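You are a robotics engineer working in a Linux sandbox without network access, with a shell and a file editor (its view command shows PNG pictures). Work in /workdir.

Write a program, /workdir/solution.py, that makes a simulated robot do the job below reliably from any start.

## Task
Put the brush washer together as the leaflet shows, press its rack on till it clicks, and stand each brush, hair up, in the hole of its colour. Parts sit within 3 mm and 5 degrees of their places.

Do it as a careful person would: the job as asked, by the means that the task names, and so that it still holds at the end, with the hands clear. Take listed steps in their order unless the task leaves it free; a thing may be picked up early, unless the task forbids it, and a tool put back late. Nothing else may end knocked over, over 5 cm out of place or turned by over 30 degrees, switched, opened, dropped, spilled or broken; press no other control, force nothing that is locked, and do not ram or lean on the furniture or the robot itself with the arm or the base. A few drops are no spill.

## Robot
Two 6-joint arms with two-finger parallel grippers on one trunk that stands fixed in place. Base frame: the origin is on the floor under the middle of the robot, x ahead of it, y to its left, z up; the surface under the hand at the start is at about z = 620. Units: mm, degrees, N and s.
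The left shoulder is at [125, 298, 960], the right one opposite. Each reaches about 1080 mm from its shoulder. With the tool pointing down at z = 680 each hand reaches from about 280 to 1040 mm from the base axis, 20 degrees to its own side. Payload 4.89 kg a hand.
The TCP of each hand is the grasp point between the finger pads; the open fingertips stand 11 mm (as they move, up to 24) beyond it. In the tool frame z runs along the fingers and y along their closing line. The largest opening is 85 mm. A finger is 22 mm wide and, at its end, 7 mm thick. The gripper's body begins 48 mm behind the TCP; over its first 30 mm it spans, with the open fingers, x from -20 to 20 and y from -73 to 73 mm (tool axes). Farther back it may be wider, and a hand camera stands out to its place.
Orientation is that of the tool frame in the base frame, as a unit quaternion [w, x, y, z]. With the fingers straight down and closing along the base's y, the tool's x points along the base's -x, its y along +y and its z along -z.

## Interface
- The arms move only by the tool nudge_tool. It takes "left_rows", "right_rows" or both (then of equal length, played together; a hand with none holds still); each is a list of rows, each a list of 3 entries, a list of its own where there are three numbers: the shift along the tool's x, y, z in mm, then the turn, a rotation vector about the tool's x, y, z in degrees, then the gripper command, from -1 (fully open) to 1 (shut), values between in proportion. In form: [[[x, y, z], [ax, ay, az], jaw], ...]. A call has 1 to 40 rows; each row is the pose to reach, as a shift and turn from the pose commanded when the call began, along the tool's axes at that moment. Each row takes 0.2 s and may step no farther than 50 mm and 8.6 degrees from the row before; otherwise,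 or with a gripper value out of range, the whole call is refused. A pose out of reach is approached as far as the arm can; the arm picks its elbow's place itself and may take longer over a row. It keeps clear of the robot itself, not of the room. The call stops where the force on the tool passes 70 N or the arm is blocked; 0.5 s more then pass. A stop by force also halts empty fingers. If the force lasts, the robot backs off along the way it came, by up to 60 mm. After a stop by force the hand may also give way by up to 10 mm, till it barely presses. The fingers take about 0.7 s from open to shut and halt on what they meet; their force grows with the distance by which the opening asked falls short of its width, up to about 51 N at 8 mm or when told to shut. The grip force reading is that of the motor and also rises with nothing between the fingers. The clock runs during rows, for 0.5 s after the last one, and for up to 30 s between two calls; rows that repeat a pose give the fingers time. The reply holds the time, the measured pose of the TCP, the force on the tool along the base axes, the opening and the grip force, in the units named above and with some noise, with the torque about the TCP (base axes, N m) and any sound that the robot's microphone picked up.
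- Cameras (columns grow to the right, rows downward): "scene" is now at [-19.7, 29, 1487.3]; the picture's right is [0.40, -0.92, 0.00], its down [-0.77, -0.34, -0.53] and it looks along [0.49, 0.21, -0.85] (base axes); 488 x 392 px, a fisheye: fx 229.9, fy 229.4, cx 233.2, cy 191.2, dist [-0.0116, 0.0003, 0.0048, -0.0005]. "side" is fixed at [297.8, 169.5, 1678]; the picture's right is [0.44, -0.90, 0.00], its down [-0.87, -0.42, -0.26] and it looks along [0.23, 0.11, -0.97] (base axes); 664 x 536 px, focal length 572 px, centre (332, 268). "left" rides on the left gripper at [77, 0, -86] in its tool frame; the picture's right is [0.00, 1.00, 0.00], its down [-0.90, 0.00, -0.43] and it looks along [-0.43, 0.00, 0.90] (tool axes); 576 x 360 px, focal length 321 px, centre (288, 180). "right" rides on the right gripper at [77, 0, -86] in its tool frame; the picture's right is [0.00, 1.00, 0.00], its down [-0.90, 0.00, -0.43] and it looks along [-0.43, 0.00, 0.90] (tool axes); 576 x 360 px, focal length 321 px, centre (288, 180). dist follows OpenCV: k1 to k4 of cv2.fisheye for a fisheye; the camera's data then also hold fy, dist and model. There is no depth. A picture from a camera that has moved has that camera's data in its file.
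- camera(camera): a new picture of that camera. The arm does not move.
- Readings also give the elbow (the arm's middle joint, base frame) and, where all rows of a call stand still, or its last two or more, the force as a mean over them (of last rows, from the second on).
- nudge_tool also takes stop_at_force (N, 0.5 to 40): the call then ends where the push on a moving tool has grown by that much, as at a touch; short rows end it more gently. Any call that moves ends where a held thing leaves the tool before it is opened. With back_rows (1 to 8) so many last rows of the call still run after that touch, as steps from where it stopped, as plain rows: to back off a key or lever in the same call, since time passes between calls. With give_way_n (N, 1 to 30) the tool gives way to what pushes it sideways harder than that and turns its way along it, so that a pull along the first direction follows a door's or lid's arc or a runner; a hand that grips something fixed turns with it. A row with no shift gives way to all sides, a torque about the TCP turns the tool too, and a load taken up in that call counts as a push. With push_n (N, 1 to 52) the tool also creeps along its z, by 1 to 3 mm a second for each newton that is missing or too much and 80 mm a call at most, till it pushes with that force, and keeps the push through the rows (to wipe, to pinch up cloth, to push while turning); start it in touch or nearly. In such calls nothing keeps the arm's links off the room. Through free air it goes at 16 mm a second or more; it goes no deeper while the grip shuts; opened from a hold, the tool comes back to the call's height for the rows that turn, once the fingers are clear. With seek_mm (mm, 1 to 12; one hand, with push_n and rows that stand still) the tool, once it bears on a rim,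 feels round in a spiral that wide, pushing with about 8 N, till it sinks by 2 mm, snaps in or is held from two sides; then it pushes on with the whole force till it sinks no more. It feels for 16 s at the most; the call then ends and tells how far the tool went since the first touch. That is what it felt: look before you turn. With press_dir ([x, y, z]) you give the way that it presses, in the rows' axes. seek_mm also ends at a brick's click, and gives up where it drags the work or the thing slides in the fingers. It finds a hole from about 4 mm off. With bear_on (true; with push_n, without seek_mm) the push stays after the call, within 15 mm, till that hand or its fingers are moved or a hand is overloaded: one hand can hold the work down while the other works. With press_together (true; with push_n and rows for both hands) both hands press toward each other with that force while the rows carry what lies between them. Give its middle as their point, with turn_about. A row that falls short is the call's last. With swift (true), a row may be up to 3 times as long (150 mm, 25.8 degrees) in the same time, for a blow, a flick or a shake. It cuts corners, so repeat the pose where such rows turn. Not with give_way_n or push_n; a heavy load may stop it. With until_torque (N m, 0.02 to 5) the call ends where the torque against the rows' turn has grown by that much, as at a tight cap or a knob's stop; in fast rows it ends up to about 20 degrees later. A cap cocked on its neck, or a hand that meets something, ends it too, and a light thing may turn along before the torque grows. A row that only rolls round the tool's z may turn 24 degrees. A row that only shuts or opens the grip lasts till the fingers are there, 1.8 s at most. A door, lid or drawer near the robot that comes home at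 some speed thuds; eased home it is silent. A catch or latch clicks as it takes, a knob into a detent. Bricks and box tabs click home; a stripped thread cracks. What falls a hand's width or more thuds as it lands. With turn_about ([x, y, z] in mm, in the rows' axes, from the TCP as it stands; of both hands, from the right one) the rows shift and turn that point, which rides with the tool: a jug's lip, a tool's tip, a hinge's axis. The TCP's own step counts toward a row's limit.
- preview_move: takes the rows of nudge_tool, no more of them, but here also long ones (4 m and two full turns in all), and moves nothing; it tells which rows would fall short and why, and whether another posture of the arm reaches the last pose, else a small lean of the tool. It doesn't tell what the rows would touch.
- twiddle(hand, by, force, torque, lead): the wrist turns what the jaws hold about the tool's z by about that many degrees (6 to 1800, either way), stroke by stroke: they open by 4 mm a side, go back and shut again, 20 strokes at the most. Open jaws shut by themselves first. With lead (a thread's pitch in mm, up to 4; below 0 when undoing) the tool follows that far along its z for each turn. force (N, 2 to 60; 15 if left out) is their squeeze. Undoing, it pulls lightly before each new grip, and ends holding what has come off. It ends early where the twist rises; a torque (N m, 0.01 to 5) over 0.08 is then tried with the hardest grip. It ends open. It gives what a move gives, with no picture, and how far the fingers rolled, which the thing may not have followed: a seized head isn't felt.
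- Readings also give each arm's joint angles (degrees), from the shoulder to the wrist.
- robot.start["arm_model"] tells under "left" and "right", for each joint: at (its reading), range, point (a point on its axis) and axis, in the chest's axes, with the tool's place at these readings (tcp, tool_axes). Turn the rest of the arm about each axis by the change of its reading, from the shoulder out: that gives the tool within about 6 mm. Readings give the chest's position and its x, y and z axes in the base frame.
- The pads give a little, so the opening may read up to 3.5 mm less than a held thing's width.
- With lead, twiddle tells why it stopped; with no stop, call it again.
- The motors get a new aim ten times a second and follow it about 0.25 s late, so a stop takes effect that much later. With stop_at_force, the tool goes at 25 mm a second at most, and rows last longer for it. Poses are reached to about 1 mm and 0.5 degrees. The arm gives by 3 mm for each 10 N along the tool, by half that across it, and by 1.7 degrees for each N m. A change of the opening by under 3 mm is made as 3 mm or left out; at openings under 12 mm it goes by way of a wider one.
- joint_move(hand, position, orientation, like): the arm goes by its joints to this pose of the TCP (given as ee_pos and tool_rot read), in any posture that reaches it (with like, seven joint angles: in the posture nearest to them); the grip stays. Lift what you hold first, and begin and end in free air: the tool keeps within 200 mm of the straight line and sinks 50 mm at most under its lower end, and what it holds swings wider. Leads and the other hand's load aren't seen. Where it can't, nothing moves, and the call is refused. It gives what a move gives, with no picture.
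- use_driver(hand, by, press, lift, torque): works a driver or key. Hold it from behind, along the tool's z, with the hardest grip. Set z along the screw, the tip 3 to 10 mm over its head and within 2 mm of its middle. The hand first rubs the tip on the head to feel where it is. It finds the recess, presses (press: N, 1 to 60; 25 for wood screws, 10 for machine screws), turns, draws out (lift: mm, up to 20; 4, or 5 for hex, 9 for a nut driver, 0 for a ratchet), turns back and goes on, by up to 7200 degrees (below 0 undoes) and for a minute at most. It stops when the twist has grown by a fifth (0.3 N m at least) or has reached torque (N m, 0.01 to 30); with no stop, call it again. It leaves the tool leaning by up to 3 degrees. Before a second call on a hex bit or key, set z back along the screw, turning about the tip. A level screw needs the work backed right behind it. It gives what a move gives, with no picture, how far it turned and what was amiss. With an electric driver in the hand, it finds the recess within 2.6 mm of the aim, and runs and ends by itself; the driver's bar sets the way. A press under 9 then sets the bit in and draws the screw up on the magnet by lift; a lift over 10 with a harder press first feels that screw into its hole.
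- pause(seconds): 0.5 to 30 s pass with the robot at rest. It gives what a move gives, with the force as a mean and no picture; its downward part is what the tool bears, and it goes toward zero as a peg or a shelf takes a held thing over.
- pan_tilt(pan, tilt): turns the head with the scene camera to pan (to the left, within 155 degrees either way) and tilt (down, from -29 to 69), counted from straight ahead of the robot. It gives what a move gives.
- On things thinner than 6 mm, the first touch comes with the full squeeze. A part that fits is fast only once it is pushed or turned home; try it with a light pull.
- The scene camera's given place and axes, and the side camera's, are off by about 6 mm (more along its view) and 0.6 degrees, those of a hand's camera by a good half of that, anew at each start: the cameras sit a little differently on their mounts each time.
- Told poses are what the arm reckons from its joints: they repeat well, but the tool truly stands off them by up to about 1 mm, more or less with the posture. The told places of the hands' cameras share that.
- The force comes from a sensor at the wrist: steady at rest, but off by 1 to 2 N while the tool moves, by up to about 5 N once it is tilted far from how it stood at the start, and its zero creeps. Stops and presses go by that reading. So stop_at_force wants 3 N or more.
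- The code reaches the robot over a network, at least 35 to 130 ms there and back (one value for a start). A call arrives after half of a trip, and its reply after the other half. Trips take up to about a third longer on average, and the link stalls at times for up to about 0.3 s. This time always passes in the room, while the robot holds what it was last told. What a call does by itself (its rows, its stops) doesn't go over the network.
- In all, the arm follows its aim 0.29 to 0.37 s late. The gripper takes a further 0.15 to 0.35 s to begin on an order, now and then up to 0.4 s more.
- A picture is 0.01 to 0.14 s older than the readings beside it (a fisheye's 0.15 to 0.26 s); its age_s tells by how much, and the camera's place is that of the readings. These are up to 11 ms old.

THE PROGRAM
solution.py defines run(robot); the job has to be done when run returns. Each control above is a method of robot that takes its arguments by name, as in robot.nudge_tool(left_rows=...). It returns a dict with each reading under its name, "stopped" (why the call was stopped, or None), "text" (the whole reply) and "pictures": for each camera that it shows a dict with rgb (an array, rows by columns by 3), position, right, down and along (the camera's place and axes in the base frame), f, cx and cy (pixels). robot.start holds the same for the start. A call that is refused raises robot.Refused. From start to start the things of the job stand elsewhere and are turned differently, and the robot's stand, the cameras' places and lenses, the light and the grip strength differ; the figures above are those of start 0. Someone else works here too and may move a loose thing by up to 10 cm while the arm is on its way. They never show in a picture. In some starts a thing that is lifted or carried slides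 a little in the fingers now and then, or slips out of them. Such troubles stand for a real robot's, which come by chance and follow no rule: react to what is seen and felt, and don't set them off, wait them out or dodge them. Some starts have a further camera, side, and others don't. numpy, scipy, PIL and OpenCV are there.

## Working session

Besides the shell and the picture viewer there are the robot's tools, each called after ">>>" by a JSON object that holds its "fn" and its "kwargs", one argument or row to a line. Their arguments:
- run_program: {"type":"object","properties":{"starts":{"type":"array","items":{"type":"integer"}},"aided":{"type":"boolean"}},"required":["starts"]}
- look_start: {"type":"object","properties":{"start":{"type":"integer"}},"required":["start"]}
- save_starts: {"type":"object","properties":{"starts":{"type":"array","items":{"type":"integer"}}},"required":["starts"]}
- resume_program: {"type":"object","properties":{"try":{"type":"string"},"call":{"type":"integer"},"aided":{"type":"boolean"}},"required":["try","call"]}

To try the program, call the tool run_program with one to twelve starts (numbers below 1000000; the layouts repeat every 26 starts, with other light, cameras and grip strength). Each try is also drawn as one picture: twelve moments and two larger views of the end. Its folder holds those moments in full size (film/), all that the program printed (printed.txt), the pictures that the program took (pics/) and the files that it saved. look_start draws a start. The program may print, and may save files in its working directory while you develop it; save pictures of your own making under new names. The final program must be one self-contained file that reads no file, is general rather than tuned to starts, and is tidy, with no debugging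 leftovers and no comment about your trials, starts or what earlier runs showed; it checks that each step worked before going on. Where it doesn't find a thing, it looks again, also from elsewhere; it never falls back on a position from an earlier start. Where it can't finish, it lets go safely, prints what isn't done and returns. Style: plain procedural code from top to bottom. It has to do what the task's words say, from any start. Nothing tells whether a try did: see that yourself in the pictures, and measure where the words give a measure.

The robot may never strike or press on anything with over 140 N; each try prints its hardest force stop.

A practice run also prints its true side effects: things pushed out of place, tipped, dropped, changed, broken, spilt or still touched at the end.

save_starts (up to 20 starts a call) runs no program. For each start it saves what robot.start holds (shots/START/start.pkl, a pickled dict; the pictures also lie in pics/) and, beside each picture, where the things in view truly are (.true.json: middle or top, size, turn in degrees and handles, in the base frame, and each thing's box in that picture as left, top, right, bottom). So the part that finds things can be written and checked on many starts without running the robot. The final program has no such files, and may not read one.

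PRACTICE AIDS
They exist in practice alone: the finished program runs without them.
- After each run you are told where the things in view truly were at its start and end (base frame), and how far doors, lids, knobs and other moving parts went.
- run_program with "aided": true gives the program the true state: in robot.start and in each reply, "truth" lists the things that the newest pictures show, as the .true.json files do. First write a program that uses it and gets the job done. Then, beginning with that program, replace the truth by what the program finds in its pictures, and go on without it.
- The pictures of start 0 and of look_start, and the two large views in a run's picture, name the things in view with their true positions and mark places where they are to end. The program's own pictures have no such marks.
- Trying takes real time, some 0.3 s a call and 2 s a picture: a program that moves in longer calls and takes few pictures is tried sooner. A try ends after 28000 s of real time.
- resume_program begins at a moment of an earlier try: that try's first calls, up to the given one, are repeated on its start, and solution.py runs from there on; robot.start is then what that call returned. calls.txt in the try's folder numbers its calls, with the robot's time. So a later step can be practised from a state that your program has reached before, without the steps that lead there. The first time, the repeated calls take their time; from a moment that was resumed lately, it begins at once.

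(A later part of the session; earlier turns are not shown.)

```bash
cd /workdir; mkdir -p dev; cat > dev/summ.py <<'E'
import pickle, json, glob, os
for s in range(26):
    d=pickle.load(open(f'shots/{s}/start.pkl','rb'))
    T={}
    for f in glob.glob(f'shots/{s}/pics/*.true.json'):
        for t in json.load(open(f))['things']: T[t['name']]=t
    print('==',s,list(d['pictures']),d['left_ee_pos'],d['right_ee_pos'],d['head pan, tilt'],d['chest position'])
    print('   ',d['left_joint angles'],d['right_joint angles'])
    for n in sorted(T):
        t=T[n]; print('   ',n,t['centre'],t['size'],t['yaw'],t['tilt'],t['foot_top_z'])
E
python3 dev/summ.py
```

```text
== 0 ['scene', 'right', 'left', 'side'] [515.7, 509.4, 927.0] [560.1, -6.3, 916.1] [23.6, 57.7] [0.1, 0.1, 959.9]
    [-27.9, 2.3, 0.0, 121.0, 123.3, 90.0, -27.9] [27.7, 26.4, 0.0, 91.4, 117.7, 90.0, 27.9]
    brush basin [638.0, 200.0, 664.0] [210.0, 210.0, 70.0] -90.0 0 [629.0, 699.0]
    brush rack [808.0, -92.0, 646.0] [150.0, 34.0, 62.0] 12.0 91 [620.0, 671.0]
    flat wash brush [605.0, -71.0, 649.0] [14.0, 11.0, 195.0] -90.0 90 [642.0, 656.0]
    long divider [718.0, 440.0, 672.0] [9.0, 141.0, 81.0] 180.0 3 [632.0, 713.0]
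    pointed brush [605.0, -131.0, 649.0] [11.0, 11.0, 195.0] -90.0 90 [642.0, 655.0]
    scrub plate [646.0, 608.0, 670.0] [92.0, 139.0, 82.0] -171.0 0 [629.0, 711.0]
    short divider [633.0, 440.0, 672.0] [98.0, 4.0, 81.0] -90.0 0 [632.0, 713.0]
    stippling brush [605.0, -9.0, 649.0] [31.0, 11.0, 195.0] -90.0 90 [640.0, 657.0]
    washer parts board [638.0, 200.0, 635.0] [880.0, 330.0, 30.0] -90.0 0 [620.0, 650.0]
    wiper comb [497.0, 377.0, 644.0] [16.0, 166.0, 30.0] 179.0 0 [629.0, 659.0]
== 1 ['scene', 'right', 'left', 'side'] [731.9, 257.7, 927.9] [656.0, -229.3, 978.0] [-19.3, 44.1] [-0.1, 0.0, 959.9]
    [-155.2, -84.0, 0.0, 19.0, -65.0, 90.0, -155.3] [5.4, 19.9, 0.0, 90.9, 110.9, 90.0, 5.4]
    brush basin [638.0, 0.0, 664.0] [210.0, 210.0, 70.0] -90.0 0 [629.0, 699.0]
    brush rack [825.0, -344.0, 644.0] [150.0, 34.0, 62.0] 46.0 94 [620.0, 668.0]
    brush washer leaflet [939.0, 49.0, 753.0] [420.0, 193.0, 265.0] -89.0 0 [620.0, 885.0]
    flat wash brush [605.0, -271.0, 649.0] [14.0, 11.0, 195.0] -90.0 90 [642.0, 656.0]
    long divider [718.0, 240.0, 672.0] [9.0, 141.0, 81.0] 180.0 3 [632.0, 713.0]
    pointed brush [605.0, -331.0, 649.0] [11.0, 11.0, 195.0] -90.0 90 [642.0, 655.0]
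    scrub plate [663.0, 375.0, 670.0] [92.0, 139.0, 82.0] -90.0 0 [629.0, 711.0]
    short divider [633.0, 240.0, 672.0] [98.0, 4.0, 81.0] -90.0 0 [632.0, 713.0]
    stippling brush [605.0, -209.0, 649.0] [31.0, 11.0, 195.0] -90.0 90 [640.0, 657.0]
    washer parts board [638.0, 0.0, 635.0] [880.0, 330.0, 30.0] -90.0 0 [620.0, 650.0]
    wiper comb [481.0, 226.0, 644.0] [16.0, 166.0, 30.0] -27.0 0 [629.0, 659.0]
== 2 ['scene', 'right', 'left', 'side'] [729.3, 265.5, 894.6] [591.9, -380.1, 941.0] [-16.9, 68.8] [0.1, 0.1, 960.0]
    [-155.8, -90.4, 0.0, 27.7, -62.8, 90.0, -155.7] [-10.3, 10.3, 0.0, 109.5, 119.8, 90.0, -10.3]
    brush basin [638.0, -50.0, 664.0] [210.0, 210.0, 70.0] -90.0 0 [629.0, 699.0]
    brush rack [783.0, -417.0, 646.0] [150.0, 34.0, 62.0] 91.0 90 [629.0, 663.0]
    brush washer leaflet [953.0, 41.0, 753.0] [420.0, 193.0, 265.0] -93.0 0 [620.0, 885.0]
    flat wash brush [606.0, -321.0, 649.0] [14.0, 11.0, 195.0] -90.0 90 [642.0, 656.0]
    long divider [718.0, 190.0, 672.0] [9.0, 141.0, 81.0] -180.0 3 [632.0, 713.0]
    pointed brush [606.0, -381.0, 649.0] [11.0, 11.0, 195.0] -90.0 90 [642.0, 655.0]
    scrub plate [579.0, 339.0, 670.0] [92.0, 139.0, 82.0] 73.0 0 [629.0, 711.0]
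    short divider [633.0, 190.0, 672.0] [98.0, 4.0, 81.0] -90.0 0 [632.0, 713.0]
    stippling brush [605.0, -259.0, 649.0] [31.0, 11.0, 195.0] -90.0 90 [640.0, 657.0]
    washer parts board [638.0, -50.0, 635.0] [880.0, 330.0, 30.0] -90.0 0 [620.0, 650.0]
    wiper comb [506.0, 142.0, 644.0] [16.0, 166.0, 30.0] -42.0 0 [629.0, 659.0]
== 3 ['scene', 'right', 'left', 'side'] [327.2, 285.5, 964.6] [673.3, -359.2, 939.2] [-2.0, 54.0] [0.3, -0.1, 960.1]
    [0.0, -28.7, 0.0, 137.5, 108.8, 89.9, 0.1] [-6.9, 20.8, 0.0, 95.8, 116.7, 90.0, -6.9]
    brush basin [588.0, -100.0, 664.0] [210.0, 210.0, 70.0] -90.0 0 [629.0, 699.0]
    brush rack [502.0, -491.0, 646.0] [150.0, 34.0, 62.0] 172.0 90 [629.0, 663.0]
    flat wash brush [556.0, -371.0, 649.0] [14.0, 11.0, 195.0] -90.0 90 [642.0, 656.0]
    long divider [668.0, 140.0, 672.0] [9.0, 141.0, 81.0] -180.0 3 [632.0, 713.0]
    pointed brush [556.0, -431.0, 649.0] [11.0, 11.0, 195.0] -90.0 90 [642.0, 655.0]
    scrub plate [655.0, 305.0, 670.0] [92.0, 139.0, 82.0] 125.0 0 [629.0, 711.0]
    short divider [583.0, 140.0, 672.0] [98.0, 4.0, 81.0] -90.0 0 [632.0, 713.0]
    stippling brush [555.0, -309.0, 649.0] [31.0, 11.0, 195.0] -90.0 90 [640.0, 657.0]
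    washer parts board [588.0, -100.0, 635.0] [880.0, 330.0, 30.0] -90.0 0 [620.0, 650.0]
    wiper comb [424.0, 101.0, 644.0] [16.0, 166.0, 30.0] -9.0 0 [629.0, 659.0]
== 4 ['scene', 'right', 'left', 'side'] [364.2, 393.7, 964.1] [567.1, -238.4, 906.2] [-3.9, 54.5] [-0.0, 0.1, 960.3]
    [-21.0, -27.2, 0.0, 136.9, 109.6, 90.1, -21.1] [5.3, 13.7, 0.0, 111.3, 125.0, 90.0, 5.3]
    brush basin [638.0, 0.0, 664.0] [210.0, 210.0, 70.0] -90.0 0 [629.0, 699.0]
    brush rack [816.0, -355.0, 644.0] [150.0, 34.0, 62.0] 119.0 96 [620.0, 669.0]
    flat wash brush [605.0, -271.0, 649.0] [14.0, 11.0, 195.0] -90.0 90 [642.0, 656.0]
    long divider [718.0, 240.0, 672.0] [9.0, 141.0, 81.0] 180.0 3 [632.0, 713.0]
    pointed brush [605.0, -331.0, 649.0] [11.0, 11.0, 195.0] -90.0 90 [642.0, 655.0]
    scrub plate [685.0, 388.0, 670.0] [92.0, 139.0, 82.0] -94.0 0 [629.0, 711.0]
    short divider [633.0, 240.0, 672.0] [98.0, 4.0, 81.0] -90.0 0 [632.0, 713.0]
    stippling brush [605.0, -209.0, 649.0] [31.0, 11.0, 195.0] -90.0 90 [640.0, 657.0]
    washer parts board [638.0, 0.0, 635.0] [880.0, 330.0, 30.0] -90.0 0 [620.0, 650.0]
    wiper comb [485.0, 307.0, 644.0] [16.0, 166.0, 30.0] -39.0 0 [629.0, 659.0]
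== 5 ['scene', 'right', 'left', 'side'] [383.5, 281.7, 1067.8] [597.3, -322.9, 939.8] [-11.8, 52.3] [0.1, -0.1, 960.0]
    [0.7, -22.8, 0.0, 119.0, 96.1, 90.0, 0.7] [-3.9, 12.1, 0.0, 107.5, 119.5, 90.0, -4.0]
    brush basin [638.0, -100.0, 664.0] [210.0, 210.0, 70.0] -90.0 0 [629.0, 699.0]
    brush rack [777.0, -487.0, 646.0] [150.0, 34.0, 62.0] 95.0 90 [629.0, 663.0]
    flat wash brush [605.0, -371.0, 649.0] [14.0, 11.0, 195.0] -90.0 90 [642.0, 656.0]
    long divider [718.0, 140.0, 672.0] [9.0, 141.0, 81.0] 180.0 3 [632.0, 713.0]
    pointed brush [605.0, -431.0, 649.0] [11.0, 11.0, 195.0] -90.0 90 [642.0, 655.0]
    scrub plate [601.0, 276.0, 670.0] [92.0, 139.0, 82.0] -99.0 0 [629.0, 711.0]
    short divider [633.0, 140.0, 672.0] [98.0, 4.0, 81.0] -90.0 0 [632.0, 713.0]
    stippling brush [605.0, -309.0, 649.0] [31.0, 11.0, 195.0] -90.0 90 [640.0, 657.0]
    washer parts board [638.0, -100.0, 635.0] [880.0, 330.0, 30.0] -90.0 0 [620.0, 650.0]
    wiper comb [527.0, 107.0, 644.0] [16.0, 166.0, 30.0] -27.0 0 [629.0, 659.0]
== 6 ['scene', 'right', 'left', 'side'] [364.5, 393.0, 964.7] [620.1, -288.6, 956.0] [29.1, 59.1] [-0.1, 0.1, 959.8]
    [-21.0, -27.4, 0.0, 136.9, 109.6, 90.0, -21.0] [-0.2, 14.7, 0.0, 101.5, 116.2, 90.0, -0.2]
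    brush basin [638.0, 0.0, 664.0] [210.0, 210.0, 70.0] -90.0 0 [629.0, 699.0]
    brush rack [797.0, -316.0, 646.0] [150.0, 34.0, 62.0] -4.0 90 [629.0, 663.0]
    flat wash brush [605.0, -271.0, 649.0] [14.0, 11.0, 195.0] -90.0 90 [642.0, 656.0]
    long divider [718.0, 240.0, 672.0] [9.0, 141.0, 81.0] 180.0 3 [632.0, 713.0]
    pointed brush [605.0, -331.0, 649.0] [11.0, 11.0, 195.0] -90.0 90 [642.0, 655.0]
    scrub plate [636.0, 396.0, 670.0] [92.0, 139.0, 82.0] -9.0 0 [629.0, 711.0]
    short divider [633.0, 240.0, 672.0] [98.0, 4.0, 81.0] -90.0 0 [632.0, 713.0]
    stippling brush [605.0, -209.0, 649.0] [31.0, 11.0, 195.0] -90.0 90 [640.0, 657.0]
    washer parts board [638.0, 0.0, 635.0] [880.0, 330.0, 30.0] -90.0 0 [620.0, 650.0]
    wiper comb [503.0, 312.0, 644.0] [16.0, 166.0, 30.0] -141.0 0 [629.0, 659.0]
== 7 ['scene', 'right', 'left', 'side'] [616.3, 303.0, 969.5] [542.0, -142.4, 919.0] [11.4, 47.3] [-0.2, 0.1, 960.0]
    [-1.8, 12.9, 0.0, 101.6, 114.6, 90.0, -1.8] [16.0, 14.9, 0.0, 107.5, 122.3, 90.0, 16.0]
    brush basin [738.0, 100.0, 664.0] [210.0, 210.0, 70.0] -90.0 0 [629.0, 699.0]
    brush rack [940.0, -212.0, 643.0] [150.0, 34.0, 62.0] 141.0 93 [620.0, 666.0]
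    flat wash brush [705.0, -171.0, 649.0] [14.0, 11.0, 195.0] -90.0 90 [642.0, 656.0]
    long divider [818.0, 340.0, 672.0] [9.0, 141.0, 81.0] 180.0 3 [632.0, 713.0]
    pointed brush [705.0, -231.0, 649.0] [11.0, 11.0, 195.0] -90.0 90 [642.0, 655.0]
    scrub plate [798.0, 518.0, 670.0] [92.0, 139.0, 82.0] 6.0 0 [629.0, 711.0]
    short divider [733.0, 340.0, 672.0] [98.0, 4.0, 81.0] -90.0 0 [632.0, 713.0]
    stippling brush [705.0, -109.0, 649.0] [31.0, 11.0, 195.0] -90.0 90 [640.0, 657.0]
    washer parts board [738.0, 100.0, 635.0] [880.0, 330.0, 30.0] -90.0 0 [620.0, 650.0]
    wiper comb [618.0, 326.0, 644.0] [16.0, 166.0, 30.0] -120.0 0 [629.0, 659.0]
== 8 ['scene', 'right', 'left', 'side'] [329.7, 204.6, 986.8] [547.3, -118.9, 908.7] [7.0, 51.4] [-0.1, -0.0, 959.9]
    [15.8, -21.0, 0.0, 130.0, 109.0, 90.0, 15.8] [18.2, 17.6, 0.0, 105.5, 123.1, 90.0, 18.2]
    brush basin [688.0, 50.0, 664.0] [210.0, 210.0, 70.0] -90.0 0 [629.0, 699.0]
    brush rack [787.0, -356.0, 646.0] [150.0, 34.0, 62.0] -150.0 90 [629.0, 663.0]
    flat wash brush [656.0, -221.0, 649.0] [14.0, 11.0, 195.0] -90.0 90 [642.0, 656.0]
    long divider [768.0, 290.0, 672.0] [9.0, 141.0, 81.0] 180.0 3 [632.0, 713.0]
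    pointed brush [656.0, -281.0, 649.0] [11.0, 11.0, 195.0] -90.0 90 [642.0, 655.0]
    scrub plate [758.0, 473.0, 670.0] [92.0, 139.0, 82.0] 122.0 0 [629.0, 711.0]
    short divider [683.0, 290.0, 672.0] [98.0, 4.0, 81.0] -90.0 0 [632.0, 713.0]
    stippling brush [655.0, -159.0, 649.0] [31.0, 11.0, 195.0] -90.0 90 [640.0, 657.0]
    washer parts board [688.0, 50.0, 635.0] [880.0, 330.0, 30.0] -90.0 0 [620.0, 650.0]
    wiper comb [501.0, 170.0, 635.0] [16.0, 166.0, 30.0] -3.0 0 [620.0, 650.0]
== 9 ['scene', 'right', 'left', 'side'] [617.2, 192.6, 987.2] [500.5, -368.0, 918.1] [-14.9, 31.2] [-0.0, 0.1, 959.9]
    [-144.9, -93.0, 0.0, 51.0, -42.0, 90.0, -145.0] [-10.9, 0.2, 0.0, 124.8, 125.0, 90.0, -10.8]
    brush basin [638.0, -100.0, 664.0] [210.0, 210.0, 70.0] -90.0 0 [629.0, 699.0]
    brush rack [801.0, -456.0, 646.0] [150.0, 34.0, 62.0] -127.0 90 [629.0, 663.0]
    flat wash brush [606.0, -371.0, 649.0] [14.0, 11.0, 195.0] -90.0 90 [642.0, 656.0]
    long divider [718.0, 140.0, 672.0] [9.0, 141.0, 81.0] -180.0 3 [632.0, 713.0]
    pointed brush [606.0, -431.0, 649.0] [11.0, 11.0, 195.0] -90.0 90 [642.0, 655.0]
    scrub plate [601.0, 304.0, 670.0] [92.0, 139.0, 82.0] 85.0 0 [629.0, 711.0]
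    short divider [633.0, 140.0, 672.0] [98.0, 4.0, 81.0] -90.0 0 [632.0, 713.0]
    stippling brush [605.0, -309.0, 649.0] [31.0, 11.0, 195.0] -90.0 90 [640.0, 657.0]
    washer parts board [638.0, -100.0, 635.0] [880.0, 330.0, 30.0] -90.0 0 [620.0, 650.0]
    wiper comb [492.0, 34.0, 644.0] [16.0, 166.0, 30.0] -179.0 0 [629.0, 659.0]
== 10 ['scene', 'right', 'left', 'side'] [651.3, 478.9, 963.6] [560.9, 3.2, 951.4] [15.4, 50.2] [-0.2, 0.1, 960.0]
    [-18.8, 16.6, 0.0, 97.8, 114.4, 90.0, -18.8] [28.4, 25.1, 0.0, 87.6, 112.8, 90.0, 28.4]
    brush basin [638.0, 200.0, 664.0] [210.0, 210.0, 70.0] -90.0 0 [629.0, 699.0]
    brush rack [814.0, -85.0, 645.0] [150.0, 34.0, 62.0] 30.0 93 [620.0, 670.0]
    flat wash brush [605.0, -71.0, 649.0] [14.0, 11.0, 195.0] -90.0 90 [642.0, 656.0]
    long divider [718.0, 440.0, 672.0] [9.0, 141.0, 81.0] 180.0 3 [632.0, 713.0]
    pointed brush [605.0, -131.0, 649.0] [11.0, 11.0, 195.0] -90.0 90 [642.0, 655.0]
    scrub plate [653.0, 620.0, 670.0] [92.0, 139.0, 82.0] -105.0 0 [629.0, 711.0]
    short divider [633.0, 440.0, 672.0] [98.0, 4.0, 81.0] -90.0 0 [632.0, 713.0]
    stippling brush [605.0, -9.0, 649.0] [31.0, 11.0, 195.0] -90.0 90 [640.0, 657.0]
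    washer parts board [638.0, 200.0, 635.0] [880.0, 330.0, 30.0] -90.0 0 [620.0, 650.0]
    wiper comb [528.0, 420.0, 644.0] [16.0, 166.0, 30.0] -89.0 0 [629.0, 659.0]
== 11 ['scene', 'right', 'left', 'side'] [383.0, 282.1, 1067.3] [538.4, -315.0, 978.0] [3.0, 52.2] [0.0, -0.0, 960.1]
    [0.6, -22.8, 0.0, 119.0, 96.1, 89.9, 0.8] [-3.5, 2.1, 0.0, 112.8, 114.9, 90.0, -3.5]
    brush basin [638.0, -100.0, 664.0] [210.0, 210.0, 70.0] -90.0 0 [629.0, 699.0]
    brush rack [827.0, -419.0, 644.0] [150.0, 34.0, 62.0] -55.0 85 [620.0, 668.0]
    flat wash brush [606.0, -371.0, 649.0] [14.0, 11.0, 195.0] -90.0 90 [642.0, 656.0]
    long divider [718.0, 140.0, 672.0] [9.0, 141.0, 81.0] 180.0 3 [632.0, 713.0]
    pointed brush [606.0, -431.0, 649.0] [11.0, 11.0, 195.0] -90.0 90 [642.0, 655.0]
    scrub plate [716.0, 318.0, 670.0] [92.0, 139.0, 82.0] 20.0 0 [629.0, 711.0]
    short divider [633.0, 140.0, 672.0] [98.0, 4.0, 81.0] -90.0 0 [632.0, 713.0]
    stippling brush [605.0, -309.0, 649.0] [31.0, 11.0, 195.0] -90.0 90 [640.0, 657.0]
    washer parts board [638.0, -100.0, 635.0] [880.0, 330.0, 30.0] -90.0 0 [620.0, 650.0]
    wiper comb [494.0, 159.0, 644.0] [16.0, 166.0, 30.0] -35.0 0 [629.0, 659.0]
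== 12 ['scene', 'right', 'left', 'side'] [363.9, 392.9, 964.6] [717.8, -361.8, 916.2] [-14.0, 48.5] [0.1, -0.1, 960.0]
    [-20.9, -27.4, 0.0, 136.9, 109.6, 90.1, -20.8] [-6.7, 27.7, 0.0, 89.4, 117.1, 90.0, -6.6]
    brush basin [638.0, -50.0, 664.0] [210.0, 210.0, 70.0] -90.0 0 [629.0, 699.0]
    brush rack [797.0, -429.0, 646.0] [150.0, 34.0, 62.0] -53.0 90 [629.0, 663.0]
    brush washer leaflet [938.0, -117.0, 753.0] [420.0, 193.0, 265.0] -87.0 0 [620.0, 885.0]
    flat wash brush [606.0, -321.0, 649.0] [14.0, 11.0, 195.0] -90.0 90 [642.0, 656.0]
    long divider [718.0, 190.0, 672.0] [9.0, 141.0, 81.0] -180.0 3 [632.0, 713.0]
    pointed brush [606.0, -381.0, 649.0] [11.0, 11.0, 195.0] -90.0 90 [642.0, 655.0]
    scrub plate [582.0, 363.0, 670.0] [92.0, 139.0, 82.0] -115.0 0 [629.0, 711.0]
    short divider [633.0, 190.0, 672.0] [98.0, 4.0, 81.0] -90.0 0 [632.0, 713.0]
    stippling brush [605.0, -259.0, 649.0] [31.0, 11.0, 195.0] -90.0 90 [640.0, 657.0]
    washer parts board [638.0, -50.0, 635.0] [880.0, 330.0, 30.0] -90.0 0 [620.0, 650.0]
    wiper comb [678.0, 187.0, 644.0] [16.0, 166.0, 30.0] -4.0 0 [629.0, 659.0]
== 13 ['scene', 'right', 'left', 'side'] [531.8, 368.1, 960.7] [687.0, -127.1, 907.4] [10.0, 49.0] [0.1, -0.0, 960.1]
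    [-10.2, 1.1, 0.0, 116.6, 117.7, 90.0, -10.1] [13.9, 32.1, 0.0, 83.6, 115.8, 90.0, 13.9]
    brush basin [738.0, 100.0, 664.0] [210.0, 210.0, 70.0] -90.0 0 [629.0, 699.0]
    brush rack [943.0, -214.0, 643.0] [150.0, 34.0, 62.0] -53.0 86 [620.0, 665.0]
    flat wash brush [705.0, -171.0, 649.0] [14.0, 11.0, 195.0] -90.0 90 [642.0, 656.0]
    long divider [818.0, 340.0, 672.0] [9.0, 141.0, 81.0] 180.0 3 [632.0, 713.0]
    pointed brush [705.0, -231.0, 649.0] [11.0, 11.0, 195.0] -90.0 90 [642.0, 655.0]
    scrub plate [771.0, 483.0, 670.0] [92.0, 139.0, 82.0] -95.0 0 [629.0, 711.0]
    short divider [733.0, 340.0, 672.0] [98.0, 4.0, 81.0] -90.0 0 [632.0, 713.0]
    stippling brush [705.0, -109.0, 649.0] [31.0, 11.0, 195.0] -90.0 90 [640.0, 657.0]
    washer parts board [738.0, 100.0, 635.0] [880.0, 330.0, 30.0] -90.0 0 [620.0, 650.0]
    wiper comb [608.0, 382.0, 644.0] [16.0, 166.0, 30.0] -124.0 0 [629.0, 659.0]
== 14 ['scene', 'right', 'left', 'side'] [327.5, 285.5, 964.0] [702.8, -310.1, 898.4] [15.0, 53.1] [-0.1, 0.1, 960.0]
    [0.0, -28.6, 0.0, 137.5, 108.9, 90.0, 0.0] [-2.1, 27.9, 0.0, 92.0, 119.9, 90.0, -2.1]
    brush basin [688.0, 50.0, 664.0] [210.0, 210.0, 70.0] -90.0 0 [629.0, 699.0]
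    brush rack [850.0, -280.0, 646.0] [150.0, 34.0, 62.0] 0.0 90 [629.0, 663.0]
    flat wash brush [655.0, -221.0, 649.0] [14.0, 11.0, 195.0] -90.0 90 [642.0, 656.0]
    long divider [768.0, 290.0, 672.0] [9.0, 141.0, 81.0] 180.0 3 [632.0, 713.0]
    pointed brush [655.0, -281.0, 649.0] [11.0, 11.0, 195.0] -90.0 90 [642.0, 655.0]
    scrub plate [754.0, 464.0, 670.0] [92.0, 139.0, 82.0] 144.0 0 [629.0, 711.0]
    short divider [683.0, 290.0, 672.0] [98.0, 4.0, 81.0] -90.0 0 [632.0, 713.0]
    stippling brush [655.0, -159.0, 649.0] [31.0, 11.0, 195.0] -90.0 90 [640.0, 657.0]
    wiper comb [605.0, 204.0, 644.0] [16.0, 166.0, 30.0] 100.0 0 [629.0, 659.0]
== 15 ['scene', 'right', 'left', 'side'] [507.3, 425.6, 966.3] [552.4, -97.3, 985.9] [13.9, 58.8] [0.0, 0.1, 960.2]
    [-18.2, -3.2, 0.0, 119.9, 116.7, 90.0, -18.3] [20.1, 14.7, 0.0, 96.7, 111.5, 90.0, 20.1]
    brush basin [638.0, 200.0, 664.0] [210.0, 210.0, 70.0] -90.0 0 [629.0, 699.0]
    brush rack [609.0, -177.0, 646.0] [150.0, 34.0, 62.0] -2.0 90 [629.0, 663.0]
    flat wash brush [605.0, -71.0, 649.0] [14.0, 11.0, 195.0] -90.0 90 [642.0, 656.0]
    long divider [718.0, 440.0, 672.0] [9.0, 141.0, 81.0] 180.0 3 [632.0, 713.0]
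    pointed brush [605.0, -131.0, 649.0] [11.0, 11.0, 195.0] -90.0 90 [642.0, 655.0]
    scrub plate [650.0, 606.0, 670.0] [92.0, 139.0, 82.0] -129.0 0 [629.0, 711.0]
    short divider [633.0, 440.0, 672.0] [98.0, 4.0, 81.0] -90.0 0 [632.0, 713.0]
    stippling brush [605.0, -9.0, 649.0] [31.0, 11.0, 195.0] -90.0 90 [640.0, 657.0]
    washer parts board [638.0, 200.0, 635.0] [880.0, 330.0, 30.0] -90.0 0 [620.0, 650.0]
    wiper comb [515.0, 338.0, 644.0] [16.0, 166.0, 30.0] -91.0 0 [629.0, 659.0]
== 16 ['scene', 'right', 'left', 'side'] [207.8, 917.0, 975.7] [652.9, -282.2, 852.2] [21.8, 68.8] [-0.6, 0.5, 960.0]
    [-88.2, 6.1, 0.0, 108.8, 114.9, 90.0, -88.3] [0.3, 26.4, 0.0, 102.6, 129.0, 90.0, 0.3]
    brush rack [755.0, 254.0, 646.0] [150.0, 34.0, 62.0] 22.0 90 [629.0, 663.0]
    flat wash brush [583.0, 273.0, 649.0] [14.0, 11.0, 195.0] -45.0 90 [642.0, 656.0]
    long divider [301.0, 714.0, 672.0] [9.0, 141.0, 81.0] -135.0 3 [632.0, 713.0]
    pointed brush [626.0, 231.0, 649.0] [11.0, 11.0, 195.0] -45.0 90 [642.0, 655.0]
    scrub plate [167.0, 770.0, 670.0] [92.0, 139.0, 82.0] -45.0 0 [629.0, 711.0]
    short divider [241.0, 653.0, 672.0] [98.0, 4.0, 81.0] -45.0 0 [632.0, 713.0]
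    stippling brush [540.0, 317.0, 649.0] [31.0, 11.0, 195.0] -45.0 90 [640.0, 657.0]
    wiper comb [78.0, 785.0, 640.0] [16.0, 166.0, 30.0] 132.0 3 [620.0, 659.0]
== 17 ['scene', 'right', 'left', 'side'] [206.6, 927.2, 957.2] [653.0, -282.2, 852.3] [53.0, 41.2] [-0.6, 0.5, 960.0]
    [-88.4, 8.5, 0.0, 109.1, 117.6, 90.0, -88.4] [0.2, 26.4, 0.0, 102.5, 128.9, 90.0, 0.3]
    brush rack [664.0, 420.0, 646.0] [150.0, 34.0, 62.0] -39.0 90 [629.0, 663.0]
    flat wash brush [583.0, 273.0, 649.0] [14.0, 11.0, 195.0] -45.0 90 [642.0, 656.0]
    long divider [301.0, 714.0, 672.0] [9.0, 141.0, 81.0] -135.0 3 [632.0, 713.0]
    pointed brush [626.0, 231.0, 649.0] [11.0, 11.0, 195.0] -45.0 90 [642.0, 655.0]
    scrub plate [174.0, 815.0, 670.0] [92.0, 139.0, 82.0] -9.0 0 [629.0, 711.0]
    short divider [241.0, 653.0, 672.0] [98.0, 4.0, 81.0] -45.0 0 [632.0, 713.0]
    stippling brush [540.0, 317.0, 649.0] [31.0, 11.0, 195.0] -45.0 90 [640.0, 657.0]
    wiper comb [262.0, 538.0, 644.0] [16.0, 166.0, 30.0] -46.0 0 [629.0, 659.0]
== 18 ['scene', 'right', 'left', 'side'] [508.4, 427.0, 912.1] [641.3, -84.0, 954.1] [42.3, 43.9] [0.0, -0.1, 960.0]
    [-18.3, 1.4, 0.0, 124.6, 126.0, 90.0, -18.3] [18.5, 27.0, 0.0, 84.3, 111.3, 90.0, 18.6]
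    brush basin [638.0, 200.0, 664.0] [210.0, 210.0, 70.0] -90.0 0 [629.0, 699.0]
    brush rack [794.0, -130.0, 646.0] [150.0, 34.0, 62.0] 9.0 90 [629.0, 663.0]
    flat wash brush [605.0, -71.0, 649.0] [14.0, 11.0, 195.0] -90.0 90 [642.0, 656.0]
    long divider [718.0, 440.0, 672.0] [9.0, 141.0, 81.0] 180.0 3 [632.0, 713.0]
    pointed brush [605.0, -131.0, 649.0] [11.0, 11.0, 195.0] -90.0 90 [642.0, 655.0]
    scrub plate [591.0, 621.0, 670.0] [92.0, 139.0, 82.0] 103.0 0 [629.0, 711.0]
    short divider [633.0, 440.0, 672.0] [98.0, 4.0, 81.0] -90.0 0 [632.0, 713.0]
    stippling brush [605.0, -9.0, 649.0] [31.0, 11.0, 195.0] -90.0 90 [640.0, 657.0]
    washer parts board [638.0, 200.0, 635.0] [880.0, 330.0, 30.0] -90.0 0 [620.0, 650.0]
    wiper comb [482.0, 323.0, 644.0] [16.0, 166.0, 30.0] -8.0 0 [629.0, 659.0]
== 19 ['scene', 'right', 'left', 'side'] [206.3, 920.1, 952.8] [652.9, -281.7, 852.3] [58.2, 39.0] [-0.5, 0.6, 960.0]
    [-88.3, 7.9, 0.0, 110.5, 118.4, 90.1, -88.3] [0.3, 26.4, 0.0, 102.6, 129.0, 90.0, 0.4]
    brush rack [785.0, 381.0, 643.0] [150.0, 34.0, 62.0] -27.0 83 [620.0, 667.0]
    flat wash brush [583.0, 273.0, 649.0] [14.0, 11.0, 195.0] -45.0 90 [642.0, 656.0]
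    long divider [301.0, 714.0, 672.0] [9.0, 141.0, 81.0] -135.0 3 [632.0, 713.0]
    pointed brush [626.0, 231.0, 649.0] [11.0, 11.0, 195.0] -45.0 90 [642.0, 655.0]
    scrub plate [68.0, 710.0, 670.0] [92.0, 139.0, 82.0] -53.0 0 [629.0, 711.0]
    short divider [241.0, 653.0, 672.0] [98.0, 4.0, 81.0] -45.0 0 [632.0, 713.0]
    stippling brush [540.0, 317.0, 649.0] [31.0, 11.0, 195.0] -45.0 90 [640.0, 657.0]
    wiper comb [228.0, 479.0, 644.0] [16.0, 166.0, 30.0] 46.0 0 [629.0, 659.0]
== 20 ['scene', 'right', 'left', 'side'] [363.8, 392.5, 963.8] [625.9, -194.3, 903.4] [8.5, 54.7] [0.2, -0.1, 960.1]
    [-21.0, -27.4, 0.0, 136.9, 109.6, 90.0, -21.0] [9.1, 22.4, 0.0, 99.6, 122.0, 90.0, 9.2]
    brush basin [638.0, 0.0, 664.0] [210.0, 210.0, 70.0] -90.0 0 [629.0, 699.0]
    brush rack [789.0, -339.0, 646.0] [150.0, 34.0, 62.0] -148.0 90 [629.0, 663.0]
    brush washer leaflet [944.0, -40.0, 753.0] [420.0, 193.0, 265.0] -86.0 0 [620.0, 885.0]
    flat wash brush [605.0, -271.0, 649.0] [14.0, 11.0, 195.0] -90.0 90 [642.0, 656.0]
    long divider [718.0, 240.0, 672.0] [9.0, 141.0, 81.0] 180.0 3 [632.0, 713.0]
    pointed brush [605.0, -331.0, 649.0] [11.0, 11.0, 195.0] -90.0 90 [642.0, 655.0]
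    scrub plate [623.0, 385.0, 670.0] [92.0, 139.0, 82.0] -157.0 0 [629.0, 711.0]
    short divider [633.0, 240.0, 672.0] [98.0, 4.0, 81.0] -90.0 0 [632.0, 713.0]
    stippling brush [605.0, -209.0, 649.0] [31.0, 11.0, 195.0] -90.0 90 [640.0, 657.0]Traceback (most recent call last):
  File "/workdir/dev/summ.py", line 10, in <module>
    t=T[n]; print('   ',n,t['centre'],t['size'],t['yaw'],t['tilt'],t['foot_top_z'])
                                      ~^^^^^^^^
KeyError: 'size'
```

```bash
cd /workdir; cat > dev/summ.py <<'E'
import pickle, json, glob, os,sys
for s in range(20,26):
    d=pickle.load(open(f'shots/{s}/start.pkl','rb'))
    T={}
    for f in glob.glob(f'shots/{s}/pics/*.true.json'):
        for t in json.load(open(f))['things']: T[t['name']]=t
    print('==',s,list(d['pictures']),d['left_ee_pos'],d['right_ee_pos'],d['head pan, tilt'])
    print('   ',d['left_joint angles'],d['right_joint angles'])
    for n in sorted(T):
        t=T[n]
        if 'size' not in t: print(t); continue
        if any(k in n for k in ('basin','rack','scrub','comb','leaf','long')): print('   ',n,t['centre'],t['yaw'],t['tilt'],t['foot_top_z'])
E
python3 dev/summ.py
cat > dev/mont.py <<'E'
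import cv2, numpy as np, sys
def mont(files,cols,out,scale=1.0):
    ims=[cv2.imread(f) if isinstance(f,str) else f for f in files]
    ims=[cv2.resize(i,None,fx=scale,fy=scale,interpolation=cv2.INTER_AREA if scale<1 else cv2.INTER_CUBIC) for i in ims]
    h=max(i.shape[0] for i in ims); w=max(i.shape[1] for i in ims)
    rows=(len(ims)+cols-1)//cols
    M=np.zeros((rows*h,cols*w,3),np.uint8)
    for k,i in enumerate(ims):
        M[k//cols*h:k//cols*h+i.shape[0],k%cols*w:k%cols*w+i.shape[1]]=i
    cv2.imwrite(out,M)
if __name__=='__main__':
    mont(sys.argv[4:],int(sys.argv[1]),sys.argv[3],float(sys.argv[2]))
E
python3 dev/mont.py 3 1 pics/m1.png shots/{1,2,3,7,8,12}/pics/000_side.png
python3 dev/mont.py 3 1 pics/m2.png shots/{15,16,17,19,22,24}/pics/000_side.png
```

```text
== 20 ['scene', 'right', 'left', 'side'] [363.8, 392.5, 963.8] [625.9, -194.3, 903.4] [8.5, 54.7]
    [-21.0, -27.4, 0.0, 136.9, 109.6, 90.0, -21.0] [9.1, 22.4, 0.0, 99.6, 122.0, 90.0, 9.2]
    brush basin [638.0, 0.0, 664.0] -90.0 0 [629.0, 699.0]
    brush rack [789.0, -339.0, 646.0] -148.0 90 [629.0, 663.0]
    brush washer leaflet [944.0, -40.0, 753.0] -86.0 0 [620.0, 885.0]
    long divider [718.0, 240.0, 672.0] 180.0 3 [632.0, 713.0]
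    scrub plate [623.0, 385.0, 670.0] -157.0 0 [629.0, 711.0]
{'name': 'top plan chest drawer', 'centre': [719.0, 0.0, 532.0], 'handles': [[400.0, 0.0, 545.0]], 'moves': 'slides', 'axis': [-1.0, 0.0, 0.0], 'now': 0.0, 'shut_open': [0.0, 613.0], 'box': [0, 105, 344, 138]}
    wiper comb [574.0, 155.0, 644.0] -96.0 0 [629.0, 659.0]
== 21 ['scene', 'right', 'left', 'side'] [364.0, 392.4, 963.9] [660.0, -281.7, 910.1] [7.9, 56.3]
    [-20.9, -27.3, 0.0, 136.9, 109.5, 90.0, -20.9] [0.4, 22.7, 0.0, 98.0, 120.7, 90.0, 0.5]
    brush basin [638.0, 0.0, 664.0] -90.0 0 [629.0, 699.0]
    brush rack [619.0, -403.0, 646.0] 176.0 90 [629.0, 663.0]
    long divider [718.0, 240.0, 672.0] 180.0 3 [632.0, 713.0]
    scrub plate [644.0, 406.0, 670.0] 158.0 0 [629.0, 711.0]
    wiper comb [515.0, 182.0, 644.0] 44.0 0 [629.0, 659.0]
== 22 ['scene', 'right', 'left', 'side'] [534.0, 568.2, 879.0] [559.4, -34.2, 897.8] [21.8, 55.2]
    [-33.0, 11.1, 0.0, 119.7, 130.6, 90.0, -33.1] [25.4, 25.4, 0.0, 96.0, 121.4, 90.0, 25.5]
    brush basin [638.0, 200.0, 664.0] -90.0 0 [629.0, 699.0]
    brush rack [822.0, -134.0, 644.0] 159.0 92 [620.0, 669.0]
    long divider [718.0, 440.0, 672.0] 180.0 3 [632.0, 713.0]
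    scrub plate [573.0, 604.0, 670.0] -107.0 0 [629.0, 711.0]
    wiper comb [741.0, 619.0, 644.0] 36.0 0 [629.0, 659.0]
== 23 ['scene', 'right', 'left', 'side'] [488.0, 276.2, 967.7] [613.4, -130.0, 890.8] [29.4, 41.2]
    [1.3, -2.7, 0.0, 119.2, 116.5, 90.0, 1.3] [15.3, 25.2, 0.0, 97.5, 122.7, 90.0, 15.3]
    brush basin [738.0, 100.0, 664.0] -90.0 0 [629.0, 699.0]
    brush rack [952.0, -189.0, 643.0] -25.0 88 [620.0, 665.0]
    long divider [818.0, 340.0, 672.0] 180.0 3 [632.0, 713.0]
    scrub plate [784.0, 481.0, 670.0] 81.0 0 [629.0, 711.0]
    wiper comb [593.0, 308.0, 644.0] 175.0 0 [629.0, 659.0]
== 24 ['scene', 'right', 'left', 'side'] [364.0, 392.7, 964.2] [558.9, -259.6, 910.3] [-0.8, 50.4]
    [-20.9, -27.4, 0.0, 136.9, 109.5, 90.0, -21.0] [3.0, 11.6, 0.0, 113.3, 124.8, 90.0, 3.0]
    brush basin [638.0, -50.0, 664.0] -90.0 0 [629.0, 699.0]
    brush rack [821.0, -327.0, 644.0] 9.0 91 [620.0, 669.0]
    long divider [718.0, 190.0, 672.0] 180.0 3 [632.0, 713.0]
    scrub plate [667.0, 364.0, 670.0] -11.0 0 [629.0, 711.0]
    wiper comb [691.0, 82.0, 644.0] 87.0 0 [629.0, 659.0]
== 25 ['scene', 'right', 'left', 'side'] [363.9, 392.8, 964.3] [626.0, -297.3, 905.5] [6.4, 51.4]
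    [-21.0, -27.4, 0.0, 136.9, 109.6, 90.0, -21.0] [-1.1, 18.7, 0.0, 104.6, 123.3, 90.0, -1.2]
    brush basin [588.0, 0.0, 664.0] -90.0 0 [629.0, 699.0]
    brush rack [734.0, -287.0, 646.0] 136.0 90 [629.0, 663.0]
    long divider [668.0, 240.0, 672.0] 180.0 3 [632.0, 713.0]
    scrub plate [624.0, 385.0, 670.0] 96.0 0 [629.0, 711.0]
    wiper comb [452.0, 282.0, 635.0] 180.0 93 [623.0, 646.0]
```

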